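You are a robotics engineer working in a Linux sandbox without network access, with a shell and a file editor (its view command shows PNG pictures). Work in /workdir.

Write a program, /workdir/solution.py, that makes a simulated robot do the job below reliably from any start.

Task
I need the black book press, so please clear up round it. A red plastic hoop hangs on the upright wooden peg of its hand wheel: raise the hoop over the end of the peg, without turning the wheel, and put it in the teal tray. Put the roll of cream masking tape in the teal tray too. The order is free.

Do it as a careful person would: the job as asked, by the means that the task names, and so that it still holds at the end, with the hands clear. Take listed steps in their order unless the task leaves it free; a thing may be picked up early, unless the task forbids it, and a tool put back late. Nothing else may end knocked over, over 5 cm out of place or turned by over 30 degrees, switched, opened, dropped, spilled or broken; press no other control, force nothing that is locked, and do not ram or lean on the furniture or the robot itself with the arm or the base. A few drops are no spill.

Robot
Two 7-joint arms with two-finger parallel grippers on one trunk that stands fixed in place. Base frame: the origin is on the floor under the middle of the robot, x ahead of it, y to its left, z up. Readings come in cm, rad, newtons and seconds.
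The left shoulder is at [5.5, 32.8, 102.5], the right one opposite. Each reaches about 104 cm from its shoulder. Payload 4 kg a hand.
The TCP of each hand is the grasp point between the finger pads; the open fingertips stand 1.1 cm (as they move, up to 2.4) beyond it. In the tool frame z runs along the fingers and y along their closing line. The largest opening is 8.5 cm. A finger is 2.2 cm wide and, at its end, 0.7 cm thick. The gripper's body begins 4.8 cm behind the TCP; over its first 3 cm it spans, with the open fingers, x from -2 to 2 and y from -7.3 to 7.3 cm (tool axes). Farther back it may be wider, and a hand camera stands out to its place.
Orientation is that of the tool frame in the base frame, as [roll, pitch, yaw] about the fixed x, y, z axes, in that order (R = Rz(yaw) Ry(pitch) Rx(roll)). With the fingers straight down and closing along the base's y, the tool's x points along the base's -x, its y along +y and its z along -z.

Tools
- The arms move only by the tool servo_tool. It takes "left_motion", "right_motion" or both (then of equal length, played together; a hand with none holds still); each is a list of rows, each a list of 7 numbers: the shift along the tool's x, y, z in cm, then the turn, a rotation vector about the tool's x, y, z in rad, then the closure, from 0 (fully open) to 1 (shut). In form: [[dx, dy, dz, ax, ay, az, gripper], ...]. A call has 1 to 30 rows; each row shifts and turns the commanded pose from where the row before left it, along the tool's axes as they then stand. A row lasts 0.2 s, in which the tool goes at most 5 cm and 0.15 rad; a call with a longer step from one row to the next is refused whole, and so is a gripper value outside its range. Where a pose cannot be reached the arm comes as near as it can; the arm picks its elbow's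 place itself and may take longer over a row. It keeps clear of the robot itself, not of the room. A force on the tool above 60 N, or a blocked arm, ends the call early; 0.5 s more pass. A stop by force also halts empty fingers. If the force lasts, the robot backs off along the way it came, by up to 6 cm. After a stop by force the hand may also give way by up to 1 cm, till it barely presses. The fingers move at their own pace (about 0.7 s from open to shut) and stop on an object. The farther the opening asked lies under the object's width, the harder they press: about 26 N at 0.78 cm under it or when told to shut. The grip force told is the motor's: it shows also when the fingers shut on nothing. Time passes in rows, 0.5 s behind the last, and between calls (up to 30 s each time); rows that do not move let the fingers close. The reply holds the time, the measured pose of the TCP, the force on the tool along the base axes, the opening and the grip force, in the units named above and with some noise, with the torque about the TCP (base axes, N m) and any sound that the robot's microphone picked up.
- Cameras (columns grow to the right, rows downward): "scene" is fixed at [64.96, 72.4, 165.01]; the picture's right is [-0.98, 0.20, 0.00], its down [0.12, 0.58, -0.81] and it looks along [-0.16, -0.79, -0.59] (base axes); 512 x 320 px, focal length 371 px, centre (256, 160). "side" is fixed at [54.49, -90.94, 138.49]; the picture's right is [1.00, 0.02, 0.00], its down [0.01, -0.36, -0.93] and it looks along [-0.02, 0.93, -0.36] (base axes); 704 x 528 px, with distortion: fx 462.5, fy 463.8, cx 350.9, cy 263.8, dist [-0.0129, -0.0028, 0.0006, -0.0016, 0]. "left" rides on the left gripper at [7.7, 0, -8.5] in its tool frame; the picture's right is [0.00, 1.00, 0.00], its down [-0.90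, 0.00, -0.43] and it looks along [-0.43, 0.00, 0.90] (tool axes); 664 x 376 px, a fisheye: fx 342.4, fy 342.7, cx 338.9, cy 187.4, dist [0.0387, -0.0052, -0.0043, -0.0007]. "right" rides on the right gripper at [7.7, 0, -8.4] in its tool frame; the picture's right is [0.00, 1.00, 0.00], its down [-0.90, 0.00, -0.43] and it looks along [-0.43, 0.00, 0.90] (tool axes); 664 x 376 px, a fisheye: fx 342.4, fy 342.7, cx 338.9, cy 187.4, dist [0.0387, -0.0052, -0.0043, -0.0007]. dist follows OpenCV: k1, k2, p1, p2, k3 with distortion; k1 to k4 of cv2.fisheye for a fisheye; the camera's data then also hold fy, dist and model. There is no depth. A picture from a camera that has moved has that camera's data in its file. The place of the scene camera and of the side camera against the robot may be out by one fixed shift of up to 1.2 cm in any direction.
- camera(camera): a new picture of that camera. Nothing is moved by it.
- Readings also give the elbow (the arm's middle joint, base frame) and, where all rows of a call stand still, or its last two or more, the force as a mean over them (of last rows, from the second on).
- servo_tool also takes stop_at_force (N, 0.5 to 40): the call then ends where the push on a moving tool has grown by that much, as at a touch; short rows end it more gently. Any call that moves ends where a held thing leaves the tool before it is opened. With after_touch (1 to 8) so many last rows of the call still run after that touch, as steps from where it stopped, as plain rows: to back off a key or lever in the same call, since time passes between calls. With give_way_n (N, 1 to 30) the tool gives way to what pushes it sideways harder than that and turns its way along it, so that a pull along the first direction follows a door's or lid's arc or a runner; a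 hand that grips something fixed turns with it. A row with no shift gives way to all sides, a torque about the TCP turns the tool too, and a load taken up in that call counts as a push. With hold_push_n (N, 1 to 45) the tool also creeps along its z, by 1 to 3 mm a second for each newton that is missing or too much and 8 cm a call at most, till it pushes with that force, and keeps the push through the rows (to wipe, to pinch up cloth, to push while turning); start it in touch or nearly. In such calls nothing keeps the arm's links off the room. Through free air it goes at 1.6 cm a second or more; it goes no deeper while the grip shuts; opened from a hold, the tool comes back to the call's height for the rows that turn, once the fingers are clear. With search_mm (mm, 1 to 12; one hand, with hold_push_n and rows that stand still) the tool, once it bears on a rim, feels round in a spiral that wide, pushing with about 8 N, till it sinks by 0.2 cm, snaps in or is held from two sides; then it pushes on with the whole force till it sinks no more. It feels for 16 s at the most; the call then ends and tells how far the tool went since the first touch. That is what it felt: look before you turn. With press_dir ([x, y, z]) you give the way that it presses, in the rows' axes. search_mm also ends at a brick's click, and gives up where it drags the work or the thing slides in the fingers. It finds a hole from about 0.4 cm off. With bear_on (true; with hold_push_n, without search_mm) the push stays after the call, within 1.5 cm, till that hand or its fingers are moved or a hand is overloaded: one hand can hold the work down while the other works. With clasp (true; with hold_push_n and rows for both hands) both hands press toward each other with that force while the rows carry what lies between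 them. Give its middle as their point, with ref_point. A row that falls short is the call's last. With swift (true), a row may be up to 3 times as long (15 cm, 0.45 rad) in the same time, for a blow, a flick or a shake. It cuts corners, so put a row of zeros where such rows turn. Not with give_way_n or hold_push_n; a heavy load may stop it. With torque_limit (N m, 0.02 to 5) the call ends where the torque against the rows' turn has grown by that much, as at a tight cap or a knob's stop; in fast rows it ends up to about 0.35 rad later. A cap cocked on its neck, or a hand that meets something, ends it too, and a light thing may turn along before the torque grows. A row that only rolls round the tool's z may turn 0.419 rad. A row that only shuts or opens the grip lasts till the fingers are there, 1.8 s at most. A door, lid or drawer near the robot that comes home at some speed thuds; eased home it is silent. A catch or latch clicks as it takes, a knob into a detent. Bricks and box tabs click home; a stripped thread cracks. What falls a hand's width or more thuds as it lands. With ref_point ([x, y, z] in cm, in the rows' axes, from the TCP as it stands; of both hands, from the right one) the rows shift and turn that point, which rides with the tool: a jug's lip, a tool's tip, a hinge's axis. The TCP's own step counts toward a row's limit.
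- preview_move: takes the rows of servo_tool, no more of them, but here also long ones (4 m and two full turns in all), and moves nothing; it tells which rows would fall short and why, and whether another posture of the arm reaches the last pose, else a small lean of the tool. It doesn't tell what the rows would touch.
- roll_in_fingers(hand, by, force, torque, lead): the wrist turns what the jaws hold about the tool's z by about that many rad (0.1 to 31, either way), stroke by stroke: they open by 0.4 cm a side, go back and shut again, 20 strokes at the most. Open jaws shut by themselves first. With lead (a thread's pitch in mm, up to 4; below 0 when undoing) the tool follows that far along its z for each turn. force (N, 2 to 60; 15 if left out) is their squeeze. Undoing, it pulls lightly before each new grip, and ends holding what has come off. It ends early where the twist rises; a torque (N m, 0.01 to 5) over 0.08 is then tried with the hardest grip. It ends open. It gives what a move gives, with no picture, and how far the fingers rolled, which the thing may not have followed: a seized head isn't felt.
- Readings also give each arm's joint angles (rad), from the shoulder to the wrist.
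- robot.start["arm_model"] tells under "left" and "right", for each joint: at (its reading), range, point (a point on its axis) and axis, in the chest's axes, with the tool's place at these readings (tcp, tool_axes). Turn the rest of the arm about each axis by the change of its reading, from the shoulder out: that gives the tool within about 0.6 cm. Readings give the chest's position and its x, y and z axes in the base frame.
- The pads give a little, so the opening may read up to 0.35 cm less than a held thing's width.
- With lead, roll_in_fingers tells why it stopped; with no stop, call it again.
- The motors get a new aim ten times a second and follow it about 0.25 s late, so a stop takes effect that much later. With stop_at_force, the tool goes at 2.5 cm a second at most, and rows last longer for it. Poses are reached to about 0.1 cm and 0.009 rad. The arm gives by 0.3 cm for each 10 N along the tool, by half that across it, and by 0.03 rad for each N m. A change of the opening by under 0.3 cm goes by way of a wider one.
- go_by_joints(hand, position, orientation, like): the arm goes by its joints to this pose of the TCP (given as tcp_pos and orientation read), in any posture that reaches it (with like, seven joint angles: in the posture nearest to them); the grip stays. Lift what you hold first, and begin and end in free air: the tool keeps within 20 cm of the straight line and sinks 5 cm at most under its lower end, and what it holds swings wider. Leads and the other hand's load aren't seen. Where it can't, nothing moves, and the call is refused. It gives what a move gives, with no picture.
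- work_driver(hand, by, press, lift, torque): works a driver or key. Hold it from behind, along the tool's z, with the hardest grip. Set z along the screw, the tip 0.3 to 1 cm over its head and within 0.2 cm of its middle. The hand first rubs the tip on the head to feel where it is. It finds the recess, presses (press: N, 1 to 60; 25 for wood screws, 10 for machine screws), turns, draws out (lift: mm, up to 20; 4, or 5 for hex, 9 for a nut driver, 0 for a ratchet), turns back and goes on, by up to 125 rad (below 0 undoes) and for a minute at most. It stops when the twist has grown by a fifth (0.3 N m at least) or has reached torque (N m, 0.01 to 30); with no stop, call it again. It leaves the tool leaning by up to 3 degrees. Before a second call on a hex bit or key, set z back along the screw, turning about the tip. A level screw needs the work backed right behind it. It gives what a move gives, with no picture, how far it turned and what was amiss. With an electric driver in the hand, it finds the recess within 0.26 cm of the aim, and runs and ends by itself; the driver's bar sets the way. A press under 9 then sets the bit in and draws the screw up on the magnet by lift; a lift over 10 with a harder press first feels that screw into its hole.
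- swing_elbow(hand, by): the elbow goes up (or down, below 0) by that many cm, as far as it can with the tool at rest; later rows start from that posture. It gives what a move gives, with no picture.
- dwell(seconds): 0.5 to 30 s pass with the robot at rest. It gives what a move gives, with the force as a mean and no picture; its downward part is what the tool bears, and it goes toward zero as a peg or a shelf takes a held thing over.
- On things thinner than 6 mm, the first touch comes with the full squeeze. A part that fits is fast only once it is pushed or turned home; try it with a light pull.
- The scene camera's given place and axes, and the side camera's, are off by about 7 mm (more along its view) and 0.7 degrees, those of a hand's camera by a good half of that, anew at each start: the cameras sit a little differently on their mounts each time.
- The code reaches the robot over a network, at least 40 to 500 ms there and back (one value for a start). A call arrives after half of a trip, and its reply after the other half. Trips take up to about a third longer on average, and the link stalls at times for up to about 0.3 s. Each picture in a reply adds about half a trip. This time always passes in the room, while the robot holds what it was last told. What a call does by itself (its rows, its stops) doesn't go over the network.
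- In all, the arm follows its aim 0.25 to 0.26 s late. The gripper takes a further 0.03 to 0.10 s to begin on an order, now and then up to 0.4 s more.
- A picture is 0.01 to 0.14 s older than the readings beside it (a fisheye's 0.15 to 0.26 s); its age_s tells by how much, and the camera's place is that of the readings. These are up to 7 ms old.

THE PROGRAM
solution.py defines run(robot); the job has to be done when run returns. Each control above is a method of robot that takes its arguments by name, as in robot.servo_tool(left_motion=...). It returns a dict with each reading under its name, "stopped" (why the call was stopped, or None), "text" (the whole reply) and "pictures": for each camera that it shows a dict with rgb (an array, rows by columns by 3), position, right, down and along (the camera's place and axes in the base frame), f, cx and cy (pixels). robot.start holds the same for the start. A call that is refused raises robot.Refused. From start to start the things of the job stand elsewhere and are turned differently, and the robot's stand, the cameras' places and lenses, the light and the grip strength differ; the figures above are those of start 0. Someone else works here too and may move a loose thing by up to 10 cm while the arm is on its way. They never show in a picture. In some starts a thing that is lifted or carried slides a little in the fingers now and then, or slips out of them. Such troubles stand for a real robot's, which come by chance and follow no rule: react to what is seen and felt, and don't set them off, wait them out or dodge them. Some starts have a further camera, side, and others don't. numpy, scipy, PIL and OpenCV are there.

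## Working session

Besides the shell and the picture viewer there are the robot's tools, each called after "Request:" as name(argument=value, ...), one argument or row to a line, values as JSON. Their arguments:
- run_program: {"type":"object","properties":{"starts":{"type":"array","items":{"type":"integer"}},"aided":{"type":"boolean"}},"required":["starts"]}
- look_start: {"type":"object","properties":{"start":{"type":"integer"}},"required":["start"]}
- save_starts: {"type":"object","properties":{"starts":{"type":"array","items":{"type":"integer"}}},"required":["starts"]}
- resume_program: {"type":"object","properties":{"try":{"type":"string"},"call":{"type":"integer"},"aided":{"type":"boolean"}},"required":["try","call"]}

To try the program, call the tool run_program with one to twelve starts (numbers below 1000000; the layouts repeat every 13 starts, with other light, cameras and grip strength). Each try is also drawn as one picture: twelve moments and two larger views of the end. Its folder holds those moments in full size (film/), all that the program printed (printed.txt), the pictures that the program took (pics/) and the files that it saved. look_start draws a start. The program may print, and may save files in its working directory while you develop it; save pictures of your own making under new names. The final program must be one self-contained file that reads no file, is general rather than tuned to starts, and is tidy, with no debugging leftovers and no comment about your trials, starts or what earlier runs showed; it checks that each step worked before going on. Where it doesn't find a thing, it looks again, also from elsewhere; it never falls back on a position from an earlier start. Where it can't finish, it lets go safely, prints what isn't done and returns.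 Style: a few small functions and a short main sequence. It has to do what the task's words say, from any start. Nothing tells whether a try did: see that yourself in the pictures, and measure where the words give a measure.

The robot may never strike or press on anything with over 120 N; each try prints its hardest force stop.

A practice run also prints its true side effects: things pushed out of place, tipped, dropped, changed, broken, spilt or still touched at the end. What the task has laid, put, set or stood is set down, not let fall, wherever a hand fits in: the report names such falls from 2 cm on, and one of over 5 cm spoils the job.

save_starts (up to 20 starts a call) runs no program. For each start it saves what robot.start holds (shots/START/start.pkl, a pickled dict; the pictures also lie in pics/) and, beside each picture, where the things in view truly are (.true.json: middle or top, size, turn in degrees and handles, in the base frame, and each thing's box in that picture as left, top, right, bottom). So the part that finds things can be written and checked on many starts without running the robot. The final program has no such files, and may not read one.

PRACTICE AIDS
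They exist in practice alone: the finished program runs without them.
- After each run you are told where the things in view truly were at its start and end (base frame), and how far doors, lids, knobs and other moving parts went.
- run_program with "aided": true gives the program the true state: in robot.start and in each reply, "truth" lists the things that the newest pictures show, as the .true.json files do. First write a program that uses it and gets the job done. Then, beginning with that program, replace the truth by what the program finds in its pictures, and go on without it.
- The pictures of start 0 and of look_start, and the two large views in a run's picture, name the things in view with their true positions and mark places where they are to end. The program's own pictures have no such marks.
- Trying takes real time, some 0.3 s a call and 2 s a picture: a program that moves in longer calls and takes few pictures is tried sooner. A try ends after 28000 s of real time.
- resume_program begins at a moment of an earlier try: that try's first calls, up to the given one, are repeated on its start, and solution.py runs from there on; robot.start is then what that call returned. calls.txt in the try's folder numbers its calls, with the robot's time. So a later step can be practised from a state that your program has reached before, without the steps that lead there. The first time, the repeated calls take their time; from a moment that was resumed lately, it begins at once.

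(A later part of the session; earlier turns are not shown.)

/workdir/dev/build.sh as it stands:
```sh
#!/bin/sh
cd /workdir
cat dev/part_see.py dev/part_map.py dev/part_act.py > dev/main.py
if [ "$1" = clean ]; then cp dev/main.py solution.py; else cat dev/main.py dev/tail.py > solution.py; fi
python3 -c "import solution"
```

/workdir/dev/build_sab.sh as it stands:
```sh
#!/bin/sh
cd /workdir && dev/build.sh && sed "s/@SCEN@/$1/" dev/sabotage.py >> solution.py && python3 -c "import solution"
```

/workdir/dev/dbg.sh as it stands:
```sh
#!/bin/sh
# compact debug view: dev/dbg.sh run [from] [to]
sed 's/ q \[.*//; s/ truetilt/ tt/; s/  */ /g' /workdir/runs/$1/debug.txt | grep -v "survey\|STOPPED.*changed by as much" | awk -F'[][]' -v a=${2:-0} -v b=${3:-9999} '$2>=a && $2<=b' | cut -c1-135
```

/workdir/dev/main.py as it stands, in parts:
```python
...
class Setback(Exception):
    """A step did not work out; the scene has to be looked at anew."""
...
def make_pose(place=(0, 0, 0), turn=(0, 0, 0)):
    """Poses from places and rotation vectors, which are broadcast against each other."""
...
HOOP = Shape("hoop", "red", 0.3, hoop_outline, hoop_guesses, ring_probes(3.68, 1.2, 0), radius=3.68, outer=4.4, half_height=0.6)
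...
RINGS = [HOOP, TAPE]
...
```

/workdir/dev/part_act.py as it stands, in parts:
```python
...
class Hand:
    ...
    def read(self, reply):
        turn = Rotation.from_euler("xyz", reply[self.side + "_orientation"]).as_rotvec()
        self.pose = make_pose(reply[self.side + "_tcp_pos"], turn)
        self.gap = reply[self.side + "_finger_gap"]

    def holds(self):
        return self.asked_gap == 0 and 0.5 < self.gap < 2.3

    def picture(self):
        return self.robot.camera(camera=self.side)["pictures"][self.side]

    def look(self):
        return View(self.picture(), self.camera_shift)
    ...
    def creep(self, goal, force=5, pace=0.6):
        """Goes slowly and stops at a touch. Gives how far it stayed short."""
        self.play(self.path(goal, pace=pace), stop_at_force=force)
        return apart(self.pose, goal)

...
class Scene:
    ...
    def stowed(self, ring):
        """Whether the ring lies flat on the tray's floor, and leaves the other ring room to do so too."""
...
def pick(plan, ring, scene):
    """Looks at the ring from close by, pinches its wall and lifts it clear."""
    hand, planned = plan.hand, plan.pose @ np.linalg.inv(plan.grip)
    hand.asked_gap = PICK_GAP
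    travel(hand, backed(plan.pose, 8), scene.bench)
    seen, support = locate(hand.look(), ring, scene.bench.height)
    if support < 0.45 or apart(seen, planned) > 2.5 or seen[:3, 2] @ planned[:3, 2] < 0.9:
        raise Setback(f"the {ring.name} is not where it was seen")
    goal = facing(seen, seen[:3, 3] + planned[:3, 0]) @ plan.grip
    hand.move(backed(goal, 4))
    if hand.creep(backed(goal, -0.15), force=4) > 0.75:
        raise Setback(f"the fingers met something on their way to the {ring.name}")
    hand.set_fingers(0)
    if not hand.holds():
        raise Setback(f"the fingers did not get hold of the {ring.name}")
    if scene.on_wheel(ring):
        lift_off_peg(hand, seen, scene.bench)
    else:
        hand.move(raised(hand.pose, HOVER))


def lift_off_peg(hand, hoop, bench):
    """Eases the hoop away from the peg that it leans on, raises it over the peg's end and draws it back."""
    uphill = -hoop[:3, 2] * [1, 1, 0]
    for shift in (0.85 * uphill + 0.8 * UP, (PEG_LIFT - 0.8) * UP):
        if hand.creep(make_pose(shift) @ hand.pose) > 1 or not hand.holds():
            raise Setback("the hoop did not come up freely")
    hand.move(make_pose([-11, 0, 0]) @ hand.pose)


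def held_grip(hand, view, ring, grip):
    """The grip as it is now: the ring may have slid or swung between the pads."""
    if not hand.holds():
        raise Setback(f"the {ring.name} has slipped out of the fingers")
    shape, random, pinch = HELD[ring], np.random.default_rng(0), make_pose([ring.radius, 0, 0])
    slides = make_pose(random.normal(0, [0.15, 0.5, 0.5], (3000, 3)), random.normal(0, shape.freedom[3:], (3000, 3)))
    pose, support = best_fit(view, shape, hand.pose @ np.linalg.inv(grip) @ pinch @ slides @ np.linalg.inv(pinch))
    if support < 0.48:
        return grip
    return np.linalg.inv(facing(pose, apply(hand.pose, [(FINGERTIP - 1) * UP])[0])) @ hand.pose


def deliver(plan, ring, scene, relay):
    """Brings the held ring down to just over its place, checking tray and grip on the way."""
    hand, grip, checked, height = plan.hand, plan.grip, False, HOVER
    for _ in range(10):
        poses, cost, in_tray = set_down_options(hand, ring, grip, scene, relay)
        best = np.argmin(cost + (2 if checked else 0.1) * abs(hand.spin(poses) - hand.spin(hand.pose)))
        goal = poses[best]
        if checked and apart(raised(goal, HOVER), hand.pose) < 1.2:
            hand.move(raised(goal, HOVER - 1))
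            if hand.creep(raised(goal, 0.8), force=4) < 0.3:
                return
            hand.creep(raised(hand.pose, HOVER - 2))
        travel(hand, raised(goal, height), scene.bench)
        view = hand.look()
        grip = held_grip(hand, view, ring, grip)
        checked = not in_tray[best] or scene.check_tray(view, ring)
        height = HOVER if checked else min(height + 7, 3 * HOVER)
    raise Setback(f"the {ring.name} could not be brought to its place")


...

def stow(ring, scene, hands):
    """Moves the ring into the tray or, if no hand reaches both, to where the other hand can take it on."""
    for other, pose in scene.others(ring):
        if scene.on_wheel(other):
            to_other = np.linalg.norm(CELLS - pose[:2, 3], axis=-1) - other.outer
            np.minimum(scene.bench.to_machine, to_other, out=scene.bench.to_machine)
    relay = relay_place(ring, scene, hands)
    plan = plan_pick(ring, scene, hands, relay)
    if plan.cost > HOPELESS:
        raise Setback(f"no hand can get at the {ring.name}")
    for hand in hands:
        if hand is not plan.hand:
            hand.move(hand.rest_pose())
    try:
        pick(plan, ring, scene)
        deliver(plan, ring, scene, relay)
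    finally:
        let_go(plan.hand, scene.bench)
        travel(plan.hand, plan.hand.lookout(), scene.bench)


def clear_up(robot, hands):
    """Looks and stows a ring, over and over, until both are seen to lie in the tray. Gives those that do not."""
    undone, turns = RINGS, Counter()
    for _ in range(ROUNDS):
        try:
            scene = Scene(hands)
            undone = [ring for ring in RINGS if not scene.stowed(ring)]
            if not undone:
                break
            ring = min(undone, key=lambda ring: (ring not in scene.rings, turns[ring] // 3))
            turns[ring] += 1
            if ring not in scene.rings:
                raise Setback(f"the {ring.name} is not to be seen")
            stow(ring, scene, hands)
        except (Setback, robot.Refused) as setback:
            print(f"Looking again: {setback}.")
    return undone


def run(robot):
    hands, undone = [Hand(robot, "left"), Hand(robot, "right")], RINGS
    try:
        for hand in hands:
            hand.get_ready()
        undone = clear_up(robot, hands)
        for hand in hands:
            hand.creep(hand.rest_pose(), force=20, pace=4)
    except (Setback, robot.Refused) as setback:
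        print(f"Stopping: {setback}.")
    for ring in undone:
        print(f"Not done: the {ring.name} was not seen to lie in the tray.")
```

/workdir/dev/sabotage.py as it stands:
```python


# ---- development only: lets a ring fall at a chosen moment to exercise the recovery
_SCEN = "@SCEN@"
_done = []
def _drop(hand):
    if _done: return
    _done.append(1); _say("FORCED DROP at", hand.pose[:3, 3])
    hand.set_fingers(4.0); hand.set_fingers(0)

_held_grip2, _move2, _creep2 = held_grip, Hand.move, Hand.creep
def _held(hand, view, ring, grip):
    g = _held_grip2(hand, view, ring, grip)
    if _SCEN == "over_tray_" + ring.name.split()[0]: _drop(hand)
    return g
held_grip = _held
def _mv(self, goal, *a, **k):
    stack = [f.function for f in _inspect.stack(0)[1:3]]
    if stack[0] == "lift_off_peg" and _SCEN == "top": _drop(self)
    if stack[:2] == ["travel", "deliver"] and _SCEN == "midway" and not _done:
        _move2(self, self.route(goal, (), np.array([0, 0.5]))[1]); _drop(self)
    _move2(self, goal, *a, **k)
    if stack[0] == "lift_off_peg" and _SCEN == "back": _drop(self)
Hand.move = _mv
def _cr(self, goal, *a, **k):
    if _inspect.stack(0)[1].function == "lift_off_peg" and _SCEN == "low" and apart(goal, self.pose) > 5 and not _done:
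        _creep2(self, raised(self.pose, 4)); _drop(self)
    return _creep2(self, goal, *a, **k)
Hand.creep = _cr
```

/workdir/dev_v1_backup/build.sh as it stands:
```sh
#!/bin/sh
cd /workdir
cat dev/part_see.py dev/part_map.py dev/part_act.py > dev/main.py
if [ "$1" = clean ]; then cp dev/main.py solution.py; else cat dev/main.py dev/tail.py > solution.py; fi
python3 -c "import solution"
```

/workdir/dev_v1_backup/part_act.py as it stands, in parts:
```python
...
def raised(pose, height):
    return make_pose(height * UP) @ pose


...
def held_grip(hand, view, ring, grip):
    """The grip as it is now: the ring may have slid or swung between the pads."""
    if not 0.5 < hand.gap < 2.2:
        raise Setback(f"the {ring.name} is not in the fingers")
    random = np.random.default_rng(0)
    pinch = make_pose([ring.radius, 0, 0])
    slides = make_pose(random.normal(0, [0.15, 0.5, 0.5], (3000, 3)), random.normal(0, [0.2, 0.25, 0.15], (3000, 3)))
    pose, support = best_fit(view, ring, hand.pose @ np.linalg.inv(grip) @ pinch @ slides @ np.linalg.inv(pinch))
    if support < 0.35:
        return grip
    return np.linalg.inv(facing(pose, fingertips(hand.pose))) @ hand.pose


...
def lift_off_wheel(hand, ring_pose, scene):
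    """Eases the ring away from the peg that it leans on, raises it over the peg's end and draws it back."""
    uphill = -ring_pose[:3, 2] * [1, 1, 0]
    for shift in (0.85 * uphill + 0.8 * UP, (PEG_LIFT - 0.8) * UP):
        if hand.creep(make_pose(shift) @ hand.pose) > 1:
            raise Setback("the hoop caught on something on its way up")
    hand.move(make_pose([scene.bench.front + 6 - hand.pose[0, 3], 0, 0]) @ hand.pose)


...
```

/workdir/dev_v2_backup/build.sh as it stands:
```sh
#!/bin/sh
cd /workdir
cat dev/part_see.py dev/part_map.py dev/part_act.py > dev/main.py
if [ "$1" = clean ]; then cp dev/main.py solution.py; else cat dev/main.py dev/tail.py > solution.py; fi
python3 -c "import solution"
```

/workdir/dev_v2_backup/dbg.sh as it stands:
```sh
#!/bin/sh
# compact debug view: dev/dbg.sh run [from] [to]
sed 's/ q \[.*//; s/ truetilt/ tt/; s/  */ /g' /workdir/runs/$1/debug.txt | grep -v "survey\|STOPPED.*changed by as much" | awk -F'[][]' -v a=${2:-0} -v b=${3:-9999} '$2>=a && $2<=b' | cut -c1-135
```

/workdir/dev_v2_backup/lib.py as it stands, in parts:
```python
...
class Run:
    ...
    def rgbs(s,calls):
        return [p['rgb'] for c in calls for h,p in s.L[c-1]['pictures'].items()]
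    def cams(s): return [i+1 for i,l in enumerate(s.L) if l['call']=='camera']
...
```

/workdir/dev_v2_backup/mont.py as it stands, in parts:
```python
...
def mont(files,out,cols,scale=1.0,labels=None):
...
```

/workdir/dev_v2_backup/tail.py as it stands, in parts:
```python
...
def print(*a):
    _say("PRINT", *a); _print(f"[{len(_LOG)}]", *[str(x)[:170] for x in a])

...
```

```bash
cd /workdir && dev/dbg.sh 011_start29 30 78; echo; dev/dbg.sh 011_start38 30 78
```

```text
[31] creep right to [ 66.78 -7.74 123.16] short 0.07 gap 1.48
[34] held hoop: 0.72 at [ 62.03 -24.71 94.33] tilt 12 err [0.13 0.09 0.03] tt 12
[34] gap 1.37 tips in ring [ 3.49 0.02 -1.7 ] z [-0.14 0.02 -0.99]
[34] FORCED DROP at [ 58.68 -23.16 95.53]
[36] see tray: 0.66 at [ 59.67 -21.16 85.9 ] tilt 0 err [ 0.17 -0.06 -0.05] tt 0
[38] creep right to [ 58.61 -23.64 89.6 ] short 0.28 gap 0.0
[41] creep right to [ 58. -23.22 95.07] short 0.30 gap 1.86
[42] creep right to [ 57.91 -23.21 97.97] short 0.17 gap 1.86
[51] PLAN hoop 0.6 right tcp [ 57.41 -21.65 88.9 ] z [-0.07 -0.16 -0.98] x [ 0.4 0.9 -0.17] relay [54.8 16. ] front 46.8
[54] see hoop: 1.00 at [ 60.8 -23.65 87.12] tilt 0 err [0. 0.05 0.12] tt 0
[56] creep right to [ 57.57 -21.86 88.93] short 0.18 gap 2.86
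[60] held hoop: 0.77 at [ 61.91 -25.2 93.69] tilt 2 err [ 0.11 0. -0.01] tt 1
[60] gap 1.42 tips in ring [ 3.71 0.17 -0.46] z [-0.04 0.17 -0.98]
[60] see tray: 0.64 at [ 59.63 -21.18 85.89] tilt 0 err [ 0.13 -0.08 -0.06] tt 0
[62] creep right to [ 58.67 -23.48 89.75] short 0.15 gap 1.42
[64] creep right to [ 58.69 -23.46 86.9 ] short 2.10 gap 1.42
[66] creep right to [ 58.87 -22.61 93.92] short 0.18 gap 1.91
[67] creep right to [ 59.02 -22.53 98. ] short 0.11 gap 1.91
[76] PLAN tape roll 4.3 left tcp [68.51 12.84 88.68] z [-0. -0.17 -0.98] x [ 0. 0.98 -0.17] relay [55.2 16. ] front 47.2

[31] creep right to [ 71.65 -7.73 122.9 ] short 0.07 gap 1.49
[34] held hoop: 0.69 at [ 56.49 -19.73 94.29] tilt 1 err [-0.01 -0.03 -0.21] tt 1
[34] gap 1.49 tips in ring [ 3.63 0.17 -1.34] z [-0.01 0.17 -0.99]
[34] FORCED DROP at [ 58.03 -16.42 95.34]
[36] see tray: 0.62 at [ 60.45 -17.2 85.56] tilt 0 err [-0.15 -0. -0.39] tt 0
[38] creep right to [ 58.09 -16.37 89.41] short 0.14 gap 0.0
[41] creep right to [ 58.92 -16.69 94.65] short 0.16 gap 1.87
[42] creep right to [ 58.85 -16.65 97.69] short 0.09 gap 1.87
[51] PLAN hoop 0.2 right tcp [ 59.75 -14.99 88.57] z [ 0. 0. -1.] x [ 0.81 -0.59 -0. ] relay [60. 25.2] front 52.0
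[54] see hoop: 0.98 at [ 57.78 -17.9 86.85] tilt 0 err [-0.02 -0.1 -0.15] tt 0
[56] creep right to [ 59.95 -14.92 88.5 ] short 0.25 gap 2.84
[60] held hoop: 0.76 at [ 56.58 -19.79 93.06] tilt 1 err [ 0.08 -0.09 -0.24] tt 0
[60] gap 1.44 tips in ring [ 3.69 -0.01 -0.27] z [ 0.01 -0.01 -1. ]
[60] see tray: 0.63 at [ 60.57 -17.15 85.6 ] tilt 0 err [-0.13 -0.05 -0.35] tt 0
[62] creep right to [ 58. -16.2 89.53] short 0.05 gap 1.44
[64] creep right to [ 57.97 -16.22 86.63] short 2.22 gap 1.44
[66] creep right to [ 57.88 -16.21 93.85] short 0.10 gap 1.86
[67] creep right to [ 57.95 -16.27 97.73] short 0.06 gap 1.86
[76] PLAN tape roll 2.0 left tcp [67.06 48.49 88.88] z [ 0.3 -0.17 -0.94] x [ 0.81 -0.47 0.34] relay [60. 25.2] front 52.0
```

```bash
cd /workdir && dev/build_sab.sh over_tray_tape
```

```text
(no output)
```

Request:
run_program(
  starts=[31,36],
  aided=true,
)

```text
start 31: the program ran to its end; ended at 195 s after 81 calls; force stops 0; side effects: masking tape roll was let fall 5 cm into its place; picture: runs/012_start31/film.png
truly, at the start (base frame, cm): plastic hoop middle [74.6, -8.0, 111.2], turned 90.0 degrees; finished tray top [61.9, -16.2, 86.4], turned 94.0 degrees; masking tape roll middle [66.4, 20.4, 87.0], turned 160.0 degrees; leather bookmark middle [58.8, -37.7, 86.1], turned -90.0 degrees; binding wire middle [58.8, 43.3, 86.5], turned -90.0 degrees; binding wire middle [62.3, 43.3, 86.5], turned -90.0 degrees; leather bookmark middle [64.3, -37.7, 86.1], turned -90.0 degrees; finished tray middle [61.9, -16.2, 87.7], turned 94.0 degrees
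truly, at the end (base frame, cm): plastic hoop middle [62.4, -21.4, 87.0], turned 31.0 degrees; finished tray top [61.9, -16.2, 86.4], turned 93.0 degrees; masking tape roll middle [60.9, -12.5, 87.4], turned 176.0 degrees; binding wire middle [58.8, 43.3, 86.5], turned -90.0 degrees; leather bookmark middle [58.8, -37.7, 86.1], turned -90.0 degrees; binding wire middle [62.3, 43.3, 86.5], turned -90.0 degrees; leather bookmark middle [64.3, -37.7, 86.1], turned -90.0 degrees; song page block middle [60.3, 62.3, 86.2], turned -90.0 degrees; hot foil stamper lever middle [87.4, -52.0, 116.9], turned to -0.0 degrees (shut 0.0, open 70.0)
truly, parts that move: hot foil stamper lever turns from 0 (shut) to 70 (open) degrees: -0 at the start, -0 to -0 on the way, -0 at the end; wire closer lever turns from 0 (shut) to 60 (open) degrees: -0 at the start, -0 to -0 on the way, -0 at the end; book press crank wheel turns from 0 (shut) to 1080 (open) degrees: 0 at the start, 0 to 0 on the way, 0 at the end; book press platen slides from 0 (shut) to 59 (open) mm: 0 at the start, 0 to 0 on the way, 0 at the end; book press rubber pad slides from 0 (shut) to 12 (open) mm: -0 at the start, -0 to -0 on the way, -0 at the end; hot foil stamper ram slides from 0 (shut) to 34 (open) mm: 0 at the start, 0 to 0 on the way, 0 at the end; wire closer ram slides from 0 (shut) to 32 (open) mm: 0 at the start, 0 to 0 on the way, 0 at the end
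[71] Looking again: the tape roll has slipped out of the fingers.

start 36: the program ran to its end; ended at 260 s after 103 calls; force stops 0; side effects: none; picture: runs/012_start36/film.png
truly, at the start (base frame, cm): plastic hoop middle [69.6, -3.0, 111.2], turned 90.0 degrees; finished tray top [53.1, -35.1, 86.4], turned 95.0 degrees; masking tape roll middle [69.5, 16.8, 87.0], turned -117.0 degrees; finished tray middle [53.1, -35.1, 87.7], turned 95.0 degrees; binding wire middle [53.8, 22.8, 86.5], turned -90.0 degrees; song page block middle [55.3, 41.8, 86.2], turned -90.0 degrees; binding wire middle [57.3, 22.8, 86.5], turned -90.0 degrees; glued journal middle [57.3, -14.2, 86.7], turned -90.0 degrees; leather bookmark middle [53.8, -58.2, 86.1], turned -90.0 degrees; sketch page block middle [55.3, 58.8, 86.2], turned -90.0 degrees; leather bookmark middle [59.3, -58.2, 86.1], turned -90.0 degrees
truly, at the end (base frame, cm): plastic hoop middle [53.5, -39.9, 87.0], turned 25.0 degrees; finished tray top [53.1, -35.1, 86.4], turned 95.0 degrees; masking tape roll middle [52.7, -30.4, 87.4], turned 111.0 degrees; finished tray middle [53.1, -35.1, 87.7], turned 95.0 degrees; song page block middle [55.3, 41.8, 86.2], turned -90.0 degrees; hot foil stamper lever middle [82.4, -47.0, 116.9], turned to -0.0 degrees (shut 0.0, open 70.0); leather bookmark middle [53.8, -58.2, 86.1], turned -90.0 degrees; sketch page block middle [55.3, 58.8, 86.2], turned -90.0 degrees; binding wire middle [53.8, 22.8, 86.5], turned -90.0 degrees; leather bookmark middle [59.3, -58.2, 86.1], turned -90.0 degrees; binding wire middle [57.3, 22.8, 86.5], turned -90.0 degrees; wire closer lever middle [85.1, 45.0, 114.8], turned to -0.0 degrees (shut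 0.0, open 60.0); hot foil stamper ram middle [79.3, -47.0, 95.3], slid to 0.0 (shut 0.0, open 3.4); wire closer ram middle [82.3, 45.0, 95.9], slid to 0.0 (shut 0.0, open 3.2)
truly, parts that move: wire closer lever turns from 0 (shut) to 60 (open) degrees: -0 at the start, -0 to -0 on the way, -0 at the end; wire closer ram slides from 0 (shut) to 32 (open) mm: 0 at the start, 0 to 0 on the way, 0 at the end; hot foil stamper lever turns from 0 (shut) to 70 (open) degrees: -0 at the start, -0 to -0 on the way, -0 at the end; hot foil stamper ram slides from 0 (shut) to 34 (open) mm: 0 at the start, 0 to 0 on the way, 0 at the end; book press crank wheel turns from 0 (shut) to 1080 (open) degrees: 0 at the start, 0 to 0 on the way, 0 at the end; book press platen slides from 0 (shut) to 59 (open) mm: 0 at the start, 0 to 0 on the way, 0 at the end; book press rubber pad slides from 0 (shut) to 12 (open) mm: -0 at the start, -0 to -0 on the way, -0 at the end; hot foil stamper power switch turns from -25 (shut) to 25 (open) degrees: -25 at the start, -25 to -25 on the way, -25 at the end
[68] Looking again: the tape roll has slipped out of the fingers.
```

```bash
cd /workdir && python3 - <<'EOF'
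def sub(path, old, new):
    s=open(path).read()
    assert s.count(old)==1, (path, old, s.count(old))
    open(path,'w').write(s.replace(old,new))
A='dev/part_act.py'
sub(A,'''    def holds(self):
        return self.asked_gap == 0 and 0.5 < self.gap < 2.3
''','''    def holds(self):
        return self.asked_gap == 0 and 0.5 < self.gap < 2.3

    def check_hold(self, ring):
        if not self.holds():
            raise Setback(f"the {ring.name} is not in the fingers")
''')
sub(A,'''    if not hand.holds():
        raise Setback(f"the fingers did not get hold of the {ring.name}")
''','''    if not hand.holds():
        raise Setback(f"the fingers did not get hold of the {ring.name}")
''')
sub(A,'''            raise Setback(f"the {ring.name} is not in the fingers")''','''            raise Setback(f"the {ring.name} has slipped out of the fingers")''')
sub(A,'''    if not hand.holds():
        raise Setback(f"the {ring.name} has slipped out of the fingers")
    shape, random''','''    hand.check_hold(ring)
    shape, random''')
sub(A,'''        if hand.creep(make_pose(shift) @ hand.pose) > 1 or not hand.holds():
            raise Setback("the hoop did not come up freely")
''','''        if hand.creep(make_pose(shift) @ hand.pose) > 1:
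            raise Setback("the hoop did not come up freely")
        hand.check_hold(HOOP)
''')
sub(A,'''            if hand.creep(raised(goal, 0.8), force=4) < 0.3:
                return
''','''            short = hand.creep(raised(goal, 0.8), force=4)
            hand.check_hold(ring)
            if short < 0.3:
                return
''')
sub(A,'''    """Looks and stows a ring, over and over, until both are seen to lie in the tray. Gives those that do not."""
    undone, turns = RINGS, Counter()''','''    """Looks and stows, over and over, until both rings were set down and are seen in the tray. Gives those left."""
    undone, set_down, turns = RINGS, set(), Counter()''')
sub(A,'''if not scene.stowed(ring)]''','''if not (ring in set_down and scene.stowed(ring))]''')
sub(A,'''            stow(ring, scene, hands)
        except''','''            set_down.discard(ring)
            stow(ring, scene, hands)
            set_down.add(ring)
        except''')
sub(A,'''the {ring.name} was not seen to lie in the tray.''','''the {ring.name} is not known to be set down in the tray.''')
EOF
dev/build_sab.sh top
```

```text
(no output)
```

Request:
run_program(
  starts=[31,34],
  aided=true,
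)

```text
start 31: the program ran to its end; ended at 253 s after 104 calls; force stops 0; side effects: none; picture: runs/013_start31/film.png
truly, at the start (base frame, cm): plastic hoop middle [74.6, -8.0, 111.2], turned 90.0 degrees; finished tray top [61.9, -16.2, 86.4], turned 94.0 degrees; masking tape roll middle [66.4, 20.4, 87.0], turned 160.0 degrees; leather bookmark middle [58.8, -37.7, 86.1], turned -90.0 degrees; binding wire middle [58.8, 43.3, 86.5], turned -90.0 degrees; binding wire middle [62.3, 43.3, 86.5], turned -90.0 degrees; leather bookmark middle [64.3, -37.7, 86.1], turned -90.0 degrees; finished tray middle [61.9, -16.2, 87.7], turned 94.0 degrees
truly, at the end (base frame, cm): plastic hoop middle [62.1, -20.8, 87.0], turned 29.0 degrees; finished tray top [61.9, -16.2, 86.4], turned 93.0 degrees; masking tape roll middle [61.6, -11.6, 87.4], turned -173.0 degrees; binding wire middle [58.8, 43.3, 86.5], turned -90.0 degrees; leather bookmark middle [58.8, -37.7, 86.1], turned -90.0 degrees; binding wire middle [62.3, 43.3, 86.5], turned -90.0 degrees; leather bookmark middle [64.3, -37.7, 86.1], turned -90.0 degrees; song page block middle [60.3, 62.3, 86.2], turned -90.0 degrees; hot foil stamper lever middle [87.4, -52.0, 116.9], turned to -0.0 degrees (shut 0.0, open 70.0)
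truly, parts that move: hot foil stamper lever turns from 0 (shut) to 70 (open) degrees: -0 at the start, -0 to -0 on the way, -0 at the end; wire closer lever turns from 0 (shut) to 60 (open) degrees: -0 at the start, -0 to -0 on the way, -0 at the end; book press crank wheel turns from 0 (shut) to 1080 (open) degrees: 0 at the start, 0 to 0 on the way, 0 at the end; book press platen slides from 0 (shut) to 59 (open) mm: 0 at the start, 0 to 0 on the way, 0 at the end; book press rubber pad slides from 0 (shut) to 12 (open) mm: -0 at the start, -0 to -0 on the way, -0 at the end; hot foil stamper ram slides from 0 (shut) to 34 (open) mm: 0 at the start, 0 to 0 on the way, 0 at the end; wire closer ram slides from 0 (shut) to 32 (open) mm: 0 at the start, 0 to 0 on the way, 0 at the end
[41] Looking again: the hoop has slipped out of the fingers.

start 34: the program ran to its end; ended at 299 s after 128 calls; force stops 0; side effects: none; picture: runs/013_start34/film.png
truly, at the start (base frame, cm): plastic hoop middle [69.6, -3.0, 111.2], turned 90.0 degrees; finished tray top [56.4, -13.7, 86.4], turned 20.0 degrees; masking tape roll middle [70.7, 18.0, 87.0], turned 147.0 degrees; leather bookmark middle [53.8, -35.9, 86.1], turned -90.0 degrees; binding wire middle [53.8, 45.1, 86.5], turned -90.0 degrees; leather bookmark middle [59.3, -35.9, 86.1], turned -90.0 degrees; binding wire middle [57.3, 45.1, 86.5], turned -90.0 degrees; finished tray middle [56.4, -13.7, 87.7], turned 20.0 degrees; glued journal middle [57.3, 8.1, 86.7], turned -90.0 degrees; song page block middle [55.3, 64.1, 86.2], turned -90.0 degrees
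truly, at the end (base frame, cm): plastic hoop middle [60.9, -12.0, 87.0], turned 99.0 degrees; finished tray top [56.2, -13.7, 86.4], turned 20.0 degrees; masking tape roll middle [51.8, -15.2, 87.4], turned 80.0 degrees; binding wire middle [53.8, 45.1, 86.5], turned -90.0 degrees; leather bookmark middle [53.8, -35.9, 86.1], turned -90.0 degrees; binding wire middle [57.3, 45.1, 86.5], turned -90.0 degrees; leather bookmark middle [59.3, -35.9, 86.1], turned -90.0 degrees; hot foil stamper lever middle [82.4, -47.0, 116.9], turned to -0.0 degrees (shut 0.0, open 70.0); wire closer lever middle [85.1, 45.0, 114.8], turned to -0.0 degrees (shut 0.0, open 60.0); song page block middle [55.3, 64.1, 86.2], turned -90.0 degrees; hot foil stamper ram middle [79.3, -47.0, 95.3], slid to 0.0 (shut 0.0, open 3.4); wire closer ram middle [82.3, 45.0, 95.9], slid to 0.0 (shut 0.0, open 3.2); finished tray middle [56.2, -13.7, 87.7], turned 20.0 degrees
truly, parts that move: wire closer lever turns from 0 (shut) to 60 (open) degrees: -0 at the start, -0 to -0 on the way, -0 at the end; wire closer ram slides from 0 (shut) to 32 (open) mm: 0 at the start, 0 to 0 on the way, 0 at the end; hot foil stamper lever turns from 0 (shut) to 70 (open) degrees: -0 at the start, -0 to -0 on the way, -0 at the end; hot foil stamper ram slides from 0 (shut) to 34 (open) mm: 0 at the start, 0 to 0 on the way, 0 at the end; book press crank wheel turns from 0 (shut) to 1080 (open) degrees: 0 at the start, 0 to 0.2 on the way, 0.2 at the end; book press platen slides from 0 (shut) to 59 (open) mm: 0 at the start, 0 to 0 on the way, 0 at the end; book press rubber pad slides from 0 (shut) to 12 (open) mm: -0 at the start, -0 to -0 on the way, -0 at the end
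[42] Looking again: the hoop has slipped out of the fingers.
[65] Looking again: the hoop did not come up freely.
```

```bash
cd /workdir && dev/dbg.sh 013_start31 25 80; echo; dev/dbg.sh 013_start34 25 104; cd dev; python3 - <<'EOF'
from lib import *
R=Run('013_start34'); c=R.cams(); print(c)
R2=Run('013_start31'); print(R2.cams())
sel=[x for x in c if 40<x<80]
mont(R.rgbs([sel[0],sel[1],sel[4],sel[-1]]),'m1.png',2,0.9,[sel[0],sel[1],sel[4],sel[-1]])
for k in range(54,64): 
    s=R.L[k]['state']; print(k+1,R.L[k]['call'],s['right_tcp_pos'],s['right_force'],s['left_tcp_pos'],s['left_force'])
EOF
```

```text
[25] see hoop: 0.87 at [ 74.48 -8.16 111.16] tilt 38 err [-0.12 -0.16 -0.04] tt 39
[27] creep right to [ 71.01 -8.15 109.62] short 0.26 gap 2.82
[29] creep right to [ 71.66 -8.01 110.6 ] short 0.12 gap 1.49
[31] creep right to [ 71.62 -8.01 123.19] short 0.06 gap 1.49
[31] FORCED DROP at [ 71.57 -8.02 123.22]
[39] creep right to [ 60.14 -17.29 100.37] short 0.19 gap 1.89
[40] creep right to [ 59.98 -17.38 101.42] short 0.05 gap 1.89
[41] PRINT Looking again: the hoop has slipped out of the fingers.
[49] PLAN hoop 0.1 right tcp [ 70.88 -8.07 109.73] z [ 0.65 0.02 -0.76] x [-0.06 1. -0.03] relay [59.6 30.4] front 52.0
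[52] see hoop: 0.87 at [ 74.59 -8.21 111.19] tilt 41 err [-0.11 -0.11 -0.01] tt 41
[54] creep right to [ 71.18 -8.44 109.52] short 0.19 gap 2.77
[56] creep right to [ 71.7 -8.48 110.65] short 0.27 gap 1.43
[58] creep right to [ 71.55 -8.54 123.14] short 0.05 gap 1.43
[61] held hoop: 0.71 at [ 62.27 -20.42 94.16] tilt 1 err [ 0.07 -0.02 0.06] tt 2
[61] gap 1.43 tips in ring [ 3.7 0.01 -1.22] z [-0. 0.01 -1. ]
[61] see tray: 0.72 at [ 61.82 -16.15 85.96] tilt 0 err [-0.08 0.05 0.01] tt 0
[63] creep right to [ 60.09 -17.72 89.67] short 0.12 gap 1.43
[65] creep right to [ 60.17 -17.79 86.89] short 1.94 gap 1.43
[67] creep right to [ 60.06 -17.69 93.83] short 0.18 gap 1.9
[68] creep right to [ 60.05 -17.84 97.99] short 0.17 gap 1.9
[77] PLAN tape roll 0.6 left tcp [63.47 18.96 88.72] z [ 0.09 -0.15 -0.98] x [ 0.49 -0.85 0.17] relay [59.6 30.4] front 52.0
[80] see tape roll: 0.92 at [66.46 20.14 86.78] tilt 0 err [ 0.06 -0.26 -0.22] tt 0

[25] see hoop: 0.87 at [ 69.54 -3.05 110.96] tilt 39 err [-0.06 -0.05 -0.24] tt 39
[27] creep right to [ 66.08 -3.18 109.38] short 0.16 gap 2.83
[29] creep right to [ 66.62 -3.16 110.47] short 0.35 gap 1.48
[31] creep right to [ 66.47 -2.99 122.91] short 0.18 gap 1.48
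[31] FORCED DROP at [ 66.63 -2.98 122.83]
[40] creep right to [ 55.13 -12.86 100.5 ] short 0.06 gap 1.88
[41] creep right to [ 55.18 -12.87 101.54] short 0.03 gap 1.88
[42] PRINT Looking again: the hoop has slipped out of the fingers.
[50] PLAN hoop 0.2 right tcp [ 66.65 -3.25 109.57] z [ 0.71 0.02 -0.7 ] x [-0.01 1. 0.02] relay [55.2 24. ] front 47.2
[53] see hoop: 0.83 at [ 69.78 -3.15 111.14] tilt 45 err [-0.12 0.05 -0.16] tt 45
[55] creep right to [ 66.5 -3.15 109.21] short 0.10 gap 2.74
[57] creep right to [ 67.24 -3.14 110.13] short 0.16 gap 1.36
[58] creep right to [ 67.18 -3.06 122.71] short 8.74 gap 1.36
[61] creep right to [67.17 -3.25 86.92] short 22.46 gap 1.36
[63] creep right to [ 63.64 -3.18 112.99] short 0.11 gap 1.94
[64] creep right to [ 63.72 -3.1 113.97] short 0.07 gap 1.94
[65] PRINT Looking again: the hoop did not come up freely.
[73] PLAN hoop 1.8 left tcp [ 65.98 -3.53 109.88] z [ 0.8 0.03 -0.6 ] x [ 0.03 -1. -0.01] relay [55.2 24. ] front 47.2
[76] see hoop: 0.88 at [ 69.57 -3.29 110.96] tilt 38 err [-0.03 0.01 -0.34] tt 37
[78] creep left to [ 65.9 -3.4 109.29] short 0.07 gap 2.82
[80] creep left to [ 66.48 -3.3 110.37] short 0.17 gap 1.49
[82] creep left to [ 66.49 -3.34 122.91] short 0.15 gap 1.45
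[85] held hoop: 0.81 at [ 60.67 -12.3 93.97] tilt 1 err [-0.13 0. -0.23] tt 1
[85] gap 1.45 tips in ring [ 3.04 -0.01 -1.21] z [-0.28 -0.01 -0.96]
[85] see tray: 0.83 at [ 56.15 -13.67 85.58] tilt 0 err [-0.25 0.03 -0.37] tt 0
[87] creep left to [ 56.85 -12.61 89.2 ] short 0.20 gap 1.45
[89] creep left to [ 56.91 -12.62 86.92] short 2.13 gap 1.45
[91] creep left to [ 55.57 -12.83 93.92] short 0.19 gap 1.91
[92] creep left to [ 55.58 -12.75 98.02] short 0.13 gap 1.91
[101] PLAN tape roll 0.3 left tcp [68.18 20.39 88.4 ] z [-0. 0. -1.] x [ 0.74 0.67 -0. ] relay [55.2 24. ] front 47.2
[104] see tape roll: 0.98 at [70.84 18.09 86.85] tilt 0 err [ 0.14 0.09 -0.15] tt 0
[3, 5, 7, 10, 12, 14, 16, 18, 20, 22, 25, 37, 44, 46, 48, 50, 53, 67, 69, 71, 73, 76, 85, 95, 97, 99, 101, 104, 110, 120, 122, 124, 126]
[3, 5, 7, 10, 12, 14, 16, 18, 20, 22, 25, 36, 43, 45, 47, 49, 52, 61, 71, 73, 75, 77, 80, 86, 96, 98, 100, 102]
55 servo_tool [66.59, -3.13, 109.25] [-0.3, 0.7, 0.1] [44.95, 42.13, 120.08] [-0.6, 0.4, 0.3]
56 servo_tool [66.64, -3.16, 109.33] [1.9, 0.1, 2.8] [44.95, 42.13, 120.08] [-1.0, -0.6, 0.3]
57 servo_tool [67.18, -3.06, 110.01] [0.4, 0.4, 0.3] [44.95, 42.13, 120.08] [-0.2, 0.0, -0.5]
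58 servo_tool [67.17, -3.28, 113.97] [-0.3, 0.1, 0.2] [44.95, 42.13, 120.08] [0.5, -0.4, -0.2]
59 servo_tool [67.17, -3.25, 113.93] [-3.7, -1.3, 1.2] [44.94, 42.13, 120.09] [0.2, -0.8, 0.0]
60 servo_tool [67.09, -3.09, 111.58] [-0.1, 0.0, 0.4] [44.95, 42.14, 120.08] [0.4, -1.2, 0.9]
61 servo_tool [67.04, -3.14, 109.38] [-0.7, 0.0, 1.3] [44.95, 42.13, 120.08] [0.0, -0.6, -0.2]
62 servo_tool [67.18, -3.09, 109.46] [-0.1, -0.4, -0.3] [44.95, 42.13, 120.08] [0.6, 1.2, -0.5]
63 servo_tool [63.72, -3.1, 112.97] [1.1, 0.1, -0.6] [44.95, 42.13, 120.08] [-0.7, 0.1, -0.2]
64 servo_tool [63.67, -3.13, 114.0] [0.0, -0.4, 0.2] [44.95, 42.14, 120.08] [0.5, -0.1, 0.4]
```

View /workdir/dev/m1.png

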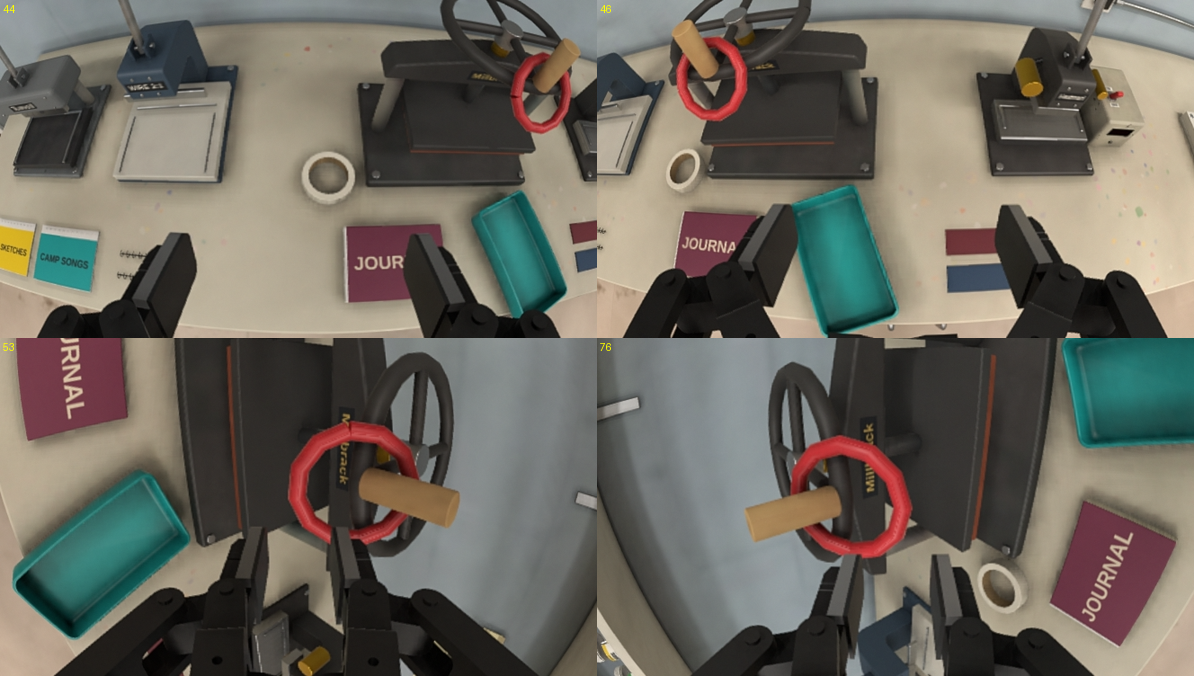

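```bash
cd /workdir && dev/build_sab.sh back
```

```text
(no output)
```

Request:
run_program(
  starts=[26,27,31,33],
  aided=true,
)

```text
start 26: the program ran to its end; ended at 247 s after 103 calls; force stops 0; side effects: none; picture: runs/014_start26/film.png
truly, at the start (base frame, cm): plastic hoop middle [69.6, -3.0, 111.2], turned 90.0 degrees; finished tray top [59.3, -28.9, 86.4], turned 71.0 degrees; masking tape roll middle [59.7, 15.0, 87.0], turned 70.0 degrees; binding wire middle [53.8, 28.2, 86.5], turned -90.0 degrees; binding wire middle [57.3, 28.2, 86.5], turned -90.0 degrees; finished tray middle [59.3, -28.9, 87.7], turned 71.0 degrees; song page block middle [55.3, 47.2, 86.2], turned -90.0 degrees; leather bookmark middle [53.8, -52.8, 86.1], turned -90.0 degrees; leather bookmark middle [59.3, -52.8, 86.1], turned -90.0 degrees; glued journal middle [57.3, -8.8, 86.7], turned -90.0 degrees; sketch page block middle [55.3, 64.2, 86.2], turned -90.0 degrees
truly, at the end (base frame, cm): plastic hoop middle [57.7, -33.2, 87.0], turned 119.0 degrees; finished tray top [59.3, -28.9, 86.4], turned 71.0 degrees; masking tape roll middle [60.8, -24.5, 87.4], turned 101.0 degrees; song page block middle [55.3, 47.2, 86.2], turned -90.0 degrees; leather bookmark middle [53.8, -52.8, 86.1], turned -90.0 degrees; binding wire middle [53.8, 28.2, 86.5], turned -90.0 degrees; hot foil stamper lever middle [82.4, -47.0, 116.9], turned to -0.0 degrees (shut 0.0, open 70.0); finished tray middle [59.3, -28.9, 87.7], turned 71.0 degrees; leather bookmark middle [59.3, -52.8, 86.1], turned -90.0 degrees; binding wire middle [57.3, 28.2, 86.5], turned -90.0 degrees; wire closer lever middle [85.1, 45.0, 114.8], turned to -0.0 degrees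 (shut 0.0, open 60.0); sketch page block middle [55.3, 64.2, 86.2], turned -90.0 degrees; hot foil stamper ram middle [79.3, -47.0, 95.3], slid to 0.0 (shut 0.0, open 3.4); wire closer ram middle [82.3, 45.0, 95.9], slid to 0.0 (shut 0.0, open 3.2)
truly, parts that move: wire closer lever turns from 0 (shut) to 60 (open) degrees: -0 at the start, -0 to -0 on the way, -0 at the end; wire closer ram slides from 0 (shut) to 32 (open) mm: 0 at the start, 0 to 0 on the way, 0 at the end; hot foil stamper lever turns from 0 (shut) to 70 (open) degrees: -0 at the start, -0 to -0 on the way, -0 at the end; hot foil stamper ram slides from 0 (shut) to 34 (open) mm: 0 at the start, 0 to 0 on the way, 0 at the end; book press crank wheel turns from 0 (shut) to 1080 (open) degrees: 0 at the start, 0 to 0 on the way, 0 at the end; book press platen slides from 0 (shut) to 59 (open) mm: 0 at the start, 0 to 0 on the way, 0 at the end; book press rubber pad slides from 0 (shut) to 12 (open) mm: -0 at the start, -0 to -0 on the way, -0 at the end; hot foil stamper power switch turns from -25 (shut) to 25 (open) degrees: -25 at the start, -25 to -25 on the way, -25 at the end
[41] Looking again: the hoop has slipped out of the fingers.

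start 27: the program ran to its end; ended at 254 s after 102 calls; force stops 0; side effects: none; picture: runs/014_start27/film.png
truly, at the start (base frame, cm): plastic hoop middle [74.6, -18.0, 111.2], turned 90.0 degrees; finished tray top [63.6, -19.3, 86.4], turned 79.0 degrees; masking tape roll middle [59.0, 16.7, 87.0], turned -6.0 degrees; binding wire middle [58.8, 38.1, 86.5], turned -90.0 degrees; leather bookmark middle [58.8, -42.9, 86.1], turned -90.0 degrees; binding wire middle [62.3, 38.1, 86.5], turned -90.0 degrees; leather bookmark middle [64.3, -42.9, 86.1], turned -90.0 degrees; finished tray middle [63.6, -19.3, 87.7], turned 79.0 degrees; song page block middle [60.3, 57.1, 86.2], turned -90.0 degrees
truly, at the end (base frame, cm): plastic hoop middle [63.0, -23.9, 87.0], turned 143.0 degrees; finished tray top [63.6, -19.3, 86.4], turned 79.0 degrees; masking tape roll middle [64.5, -14.9, 87.4], turned 72.0 degrees; binding wire middle [58.8, 38.1, 86.5], turned -90.0 degrees; leather bookmark middle [58.8, -42.9, 86.1], turned -90.0 degrees; binding wire middle [62.3, 38.1, 86.5], turned -90.0 degrees; leather bookmark middle [64.3, -42.9, 86.1], turned -90.0 degrees; song page block middle [60.3, 57.1, 86.2], turned -90.0 degrees; finished tray middle [63.6, -19.3, 87.7], turned 79.0 degrees
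truly, parts that move: wire closer lever turns from 0 (shut) to 60 (open) degrees: -0 at the start, -0 to -0 on the way, -0 at the end; wire closer ram slides from 0 (shut) to 32 (open) mm: 0 at the start, 0 to 0 on the way, 0 at the end; book press crank wheel turns from 0 (shut) to 1080 (open) degrees: 0 at the start, 0 to 0 on the way, 0 at the end; book press platen slides from 0 (shut) to 59 (open) mm: 0 at the start, 0 to 0 on the way, 0 at the end; book press rubber pad slides from 0 (shut) to 12 (open) mm: -0 at the start, -0 to -0 on the way, -0 at the end; card stock cupboard door turns from 0 (shut) to 110 (open) degrees: 0 at the start, 0 to 0 on the way, 0 at the end
[41] Looking again: the hoop has slipped out of the fingers.

start 31: the program ran to its end; ended at 283 s after 105 calls; force stops 0; side effects: none; picture: runs/014_start31/film.png
truly, at the start (base frame, cm): plastic hoop middle [74.6, -8.0, 111.2], turned 90.0 degrees; finished tray top [61.9, -16.2, 86.4], turned 94.0 degrees; masking tape roll middle [66.4, 20.4, 87.0], turned 160.0 degrees; leather bookmark middle [58.8, -37.7, 86.1], turned -90.0 degrees; binding wire middle [58.8, 43.3, 86.5], turned -90.0 degrees; binding wire middle [62.3, 43.3, 86.5], turned -90.0 degrees; leather bookmark middle [64.3, -37.7, 86.1], turned -90.0 degrees; finished tray middle [61.9, -16.2, 87.7], turned 94.0 degrees
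truly, at the end (base frame, cm): plastic hoop middle [61.7, -21.1, 87.0], turned 17.0 degrees; finished tray top [61.8, -16.2, 86.4], turned 94.0 degrees; masking tape roll middle [61.3, -11.7, 87.4], turned -166.0 degrees; binding wire middle [58.8, 43.3, 86.5], turned -90.0 degrees; leather bookmark middle [58.8, -37.7, 86.1], turned -90.0 degrees; binding wire middle [62.3, 43.3, 86.5], turned -90.0 degrees; leather bookmark middle [64.3, -37.7, 86.1], turned -90.0 degrees; song page block middle [60.3, 62.3, 86.2], turned -90.0 degrees; hot foil stamper lever middle [87.4, -52.0, 116.9], turned to -0.0 degrees (shut 0.0, open 70.0)
truly, parts that move: hot foil stamper lever turns from 0 (shut) to 70 (open) degrees: -0 at the start, -0 to -0 on the way, -0 at the end; wire closer lever turns from 0 (shut) to 60 (open) degrees: -0 at the start, -0 to -0 on the way, -0 at the end; book press crank wheel turns from 0 (shut) to 1080 (open) degrees: 0 at the start, 0 to 0 on the way, 0 at the end; book press platen slides from 0 (shut) to 59 (open) mm: 0 at the start, 0 to 0 on the way, 0 at the end; book press rubber pad slides from 0 (shut) to 12 (open) mm: -0 at the start, -0 to -0 on the way, -0 at the end; hot foil stamper ram slides from 0 (shut) to 34 (open) mm: 0 at the start, 0 to 0 on the way, 0 at the end; wire closer ram slides from 0 (shut) to 32 (open) mm: 0 at the start, 0 to 0 on the way, 0 at the end
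[41] Looking again: the hoop has slipped out of the fingers.

start 33: the program ran to its end; ended at 356 s after 121 calls; force stops 0; side effects: none; picture: runs/014_start33/film.png
truly, at the start (base frame, cm): plastic hoop middle [74.6, -8.0, 111.2], turned 90.0 degrees; finished tray top [58.8, -34.5, 86.4], turned 98.0 degrees; masking tape roll middle [78.0, 24.3, 87.0], turned -100.0 degrees; finished tray middle [58.8, -34.5, 87.7], turned 98.0 degrees; binding wire middle [58.8, 24.4, 86.5], turned -90.0 degrees; song page block middle [60.3, 43.4, 86.2], turned -90.0 degrees; binding wire middle [62.3, 24.4, 86.5], turned -90.0 degrees; leather bookmark middle [58.8, -56.6, 86.1], turned -90.0 degrees; glued journal middle [62.3, -12.6, 86.7], turned -90.0 degrees; sketch page block middle [60.3, 60.4, 86.2], turned -90.0 degrees; leather bookmark middle [64.3, -56.6, 86.1], turned -90.0 degrees
truly, at the end (base frame, cm): plastic hoop middle [59.1, -39.1, 87.0], turned -80.0 degrees; finished tray top [58.8, -34.5, 86.4], turned 98.0 degrees; masking tape roll middle [58.1, -30.0, 87.4], turned -20.0 degrees; finished tray middle [58.8, -34.5, 87.7], turned 98.0 degrees; song page block middle [60.3, 43.4, 86.2], turned -90.0 degrees; leather bookmark middle [58.8, -56.6, 86.1], turned -90.0 degrees; binding wire middle [58.8, 24.4, 86.5], turned -90.0 degrees; sketch page block middle [60.3, 60.4, 86.2], turned -90.0 degrees; binding wire middle [62.3, 24.4, 86.5], turned -90.0 degrees; leather bookmark middle [64.3, -56.6, 86.1], turned -90.0 degrees; hot foil stamper lever middle [87.4, -52.0, 116.9], turned to -0.0 degrees (shut 0.0, open 70.0)
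truly, parts that move: hot foil stamper lever turns from 0 (shut) to 70 (open) degrees: -0 at the start, -0 to -0 on the way, -0 at the end; wire closer lever turns from 0 (shut) to 60 (open) degrees: -0 at the start, -0 to -0 on the way, -0 at the end; book press crank wheel turns from 0 (shut) to 1080 (open) degrees: 0 at the start, 0 to 0 on the way, 0 at the end; book press platen slides from 0 (shut) to 59 (open) mm: 0 at the start, 0 to 0 on the way, 0 at the end; book press rubber pad slides from 0 (shut) to 12 (open) mm: -0 at the start, -0 to -0 on the way, -0 at the end; hot foil stamper ram slides from 0 (shut) to 34 (open) mm: 0 at the start, 0 to 0 on the way, 0 at the end; hot foil stamper power switch turns from -25 (shut) to 25 (open) degrees: -25 at the start, -25 to -25 on the way, -25 at the end; wire closer ram slides from 0 (shut) to 32 (open) mm: 0 at the start, 0 to 0 on the way, 0 at the end
[41] Looking again: the hoop has slipped out of the fingers.
[86] Looking again: the fingers met something on their way to the tape roll.
```

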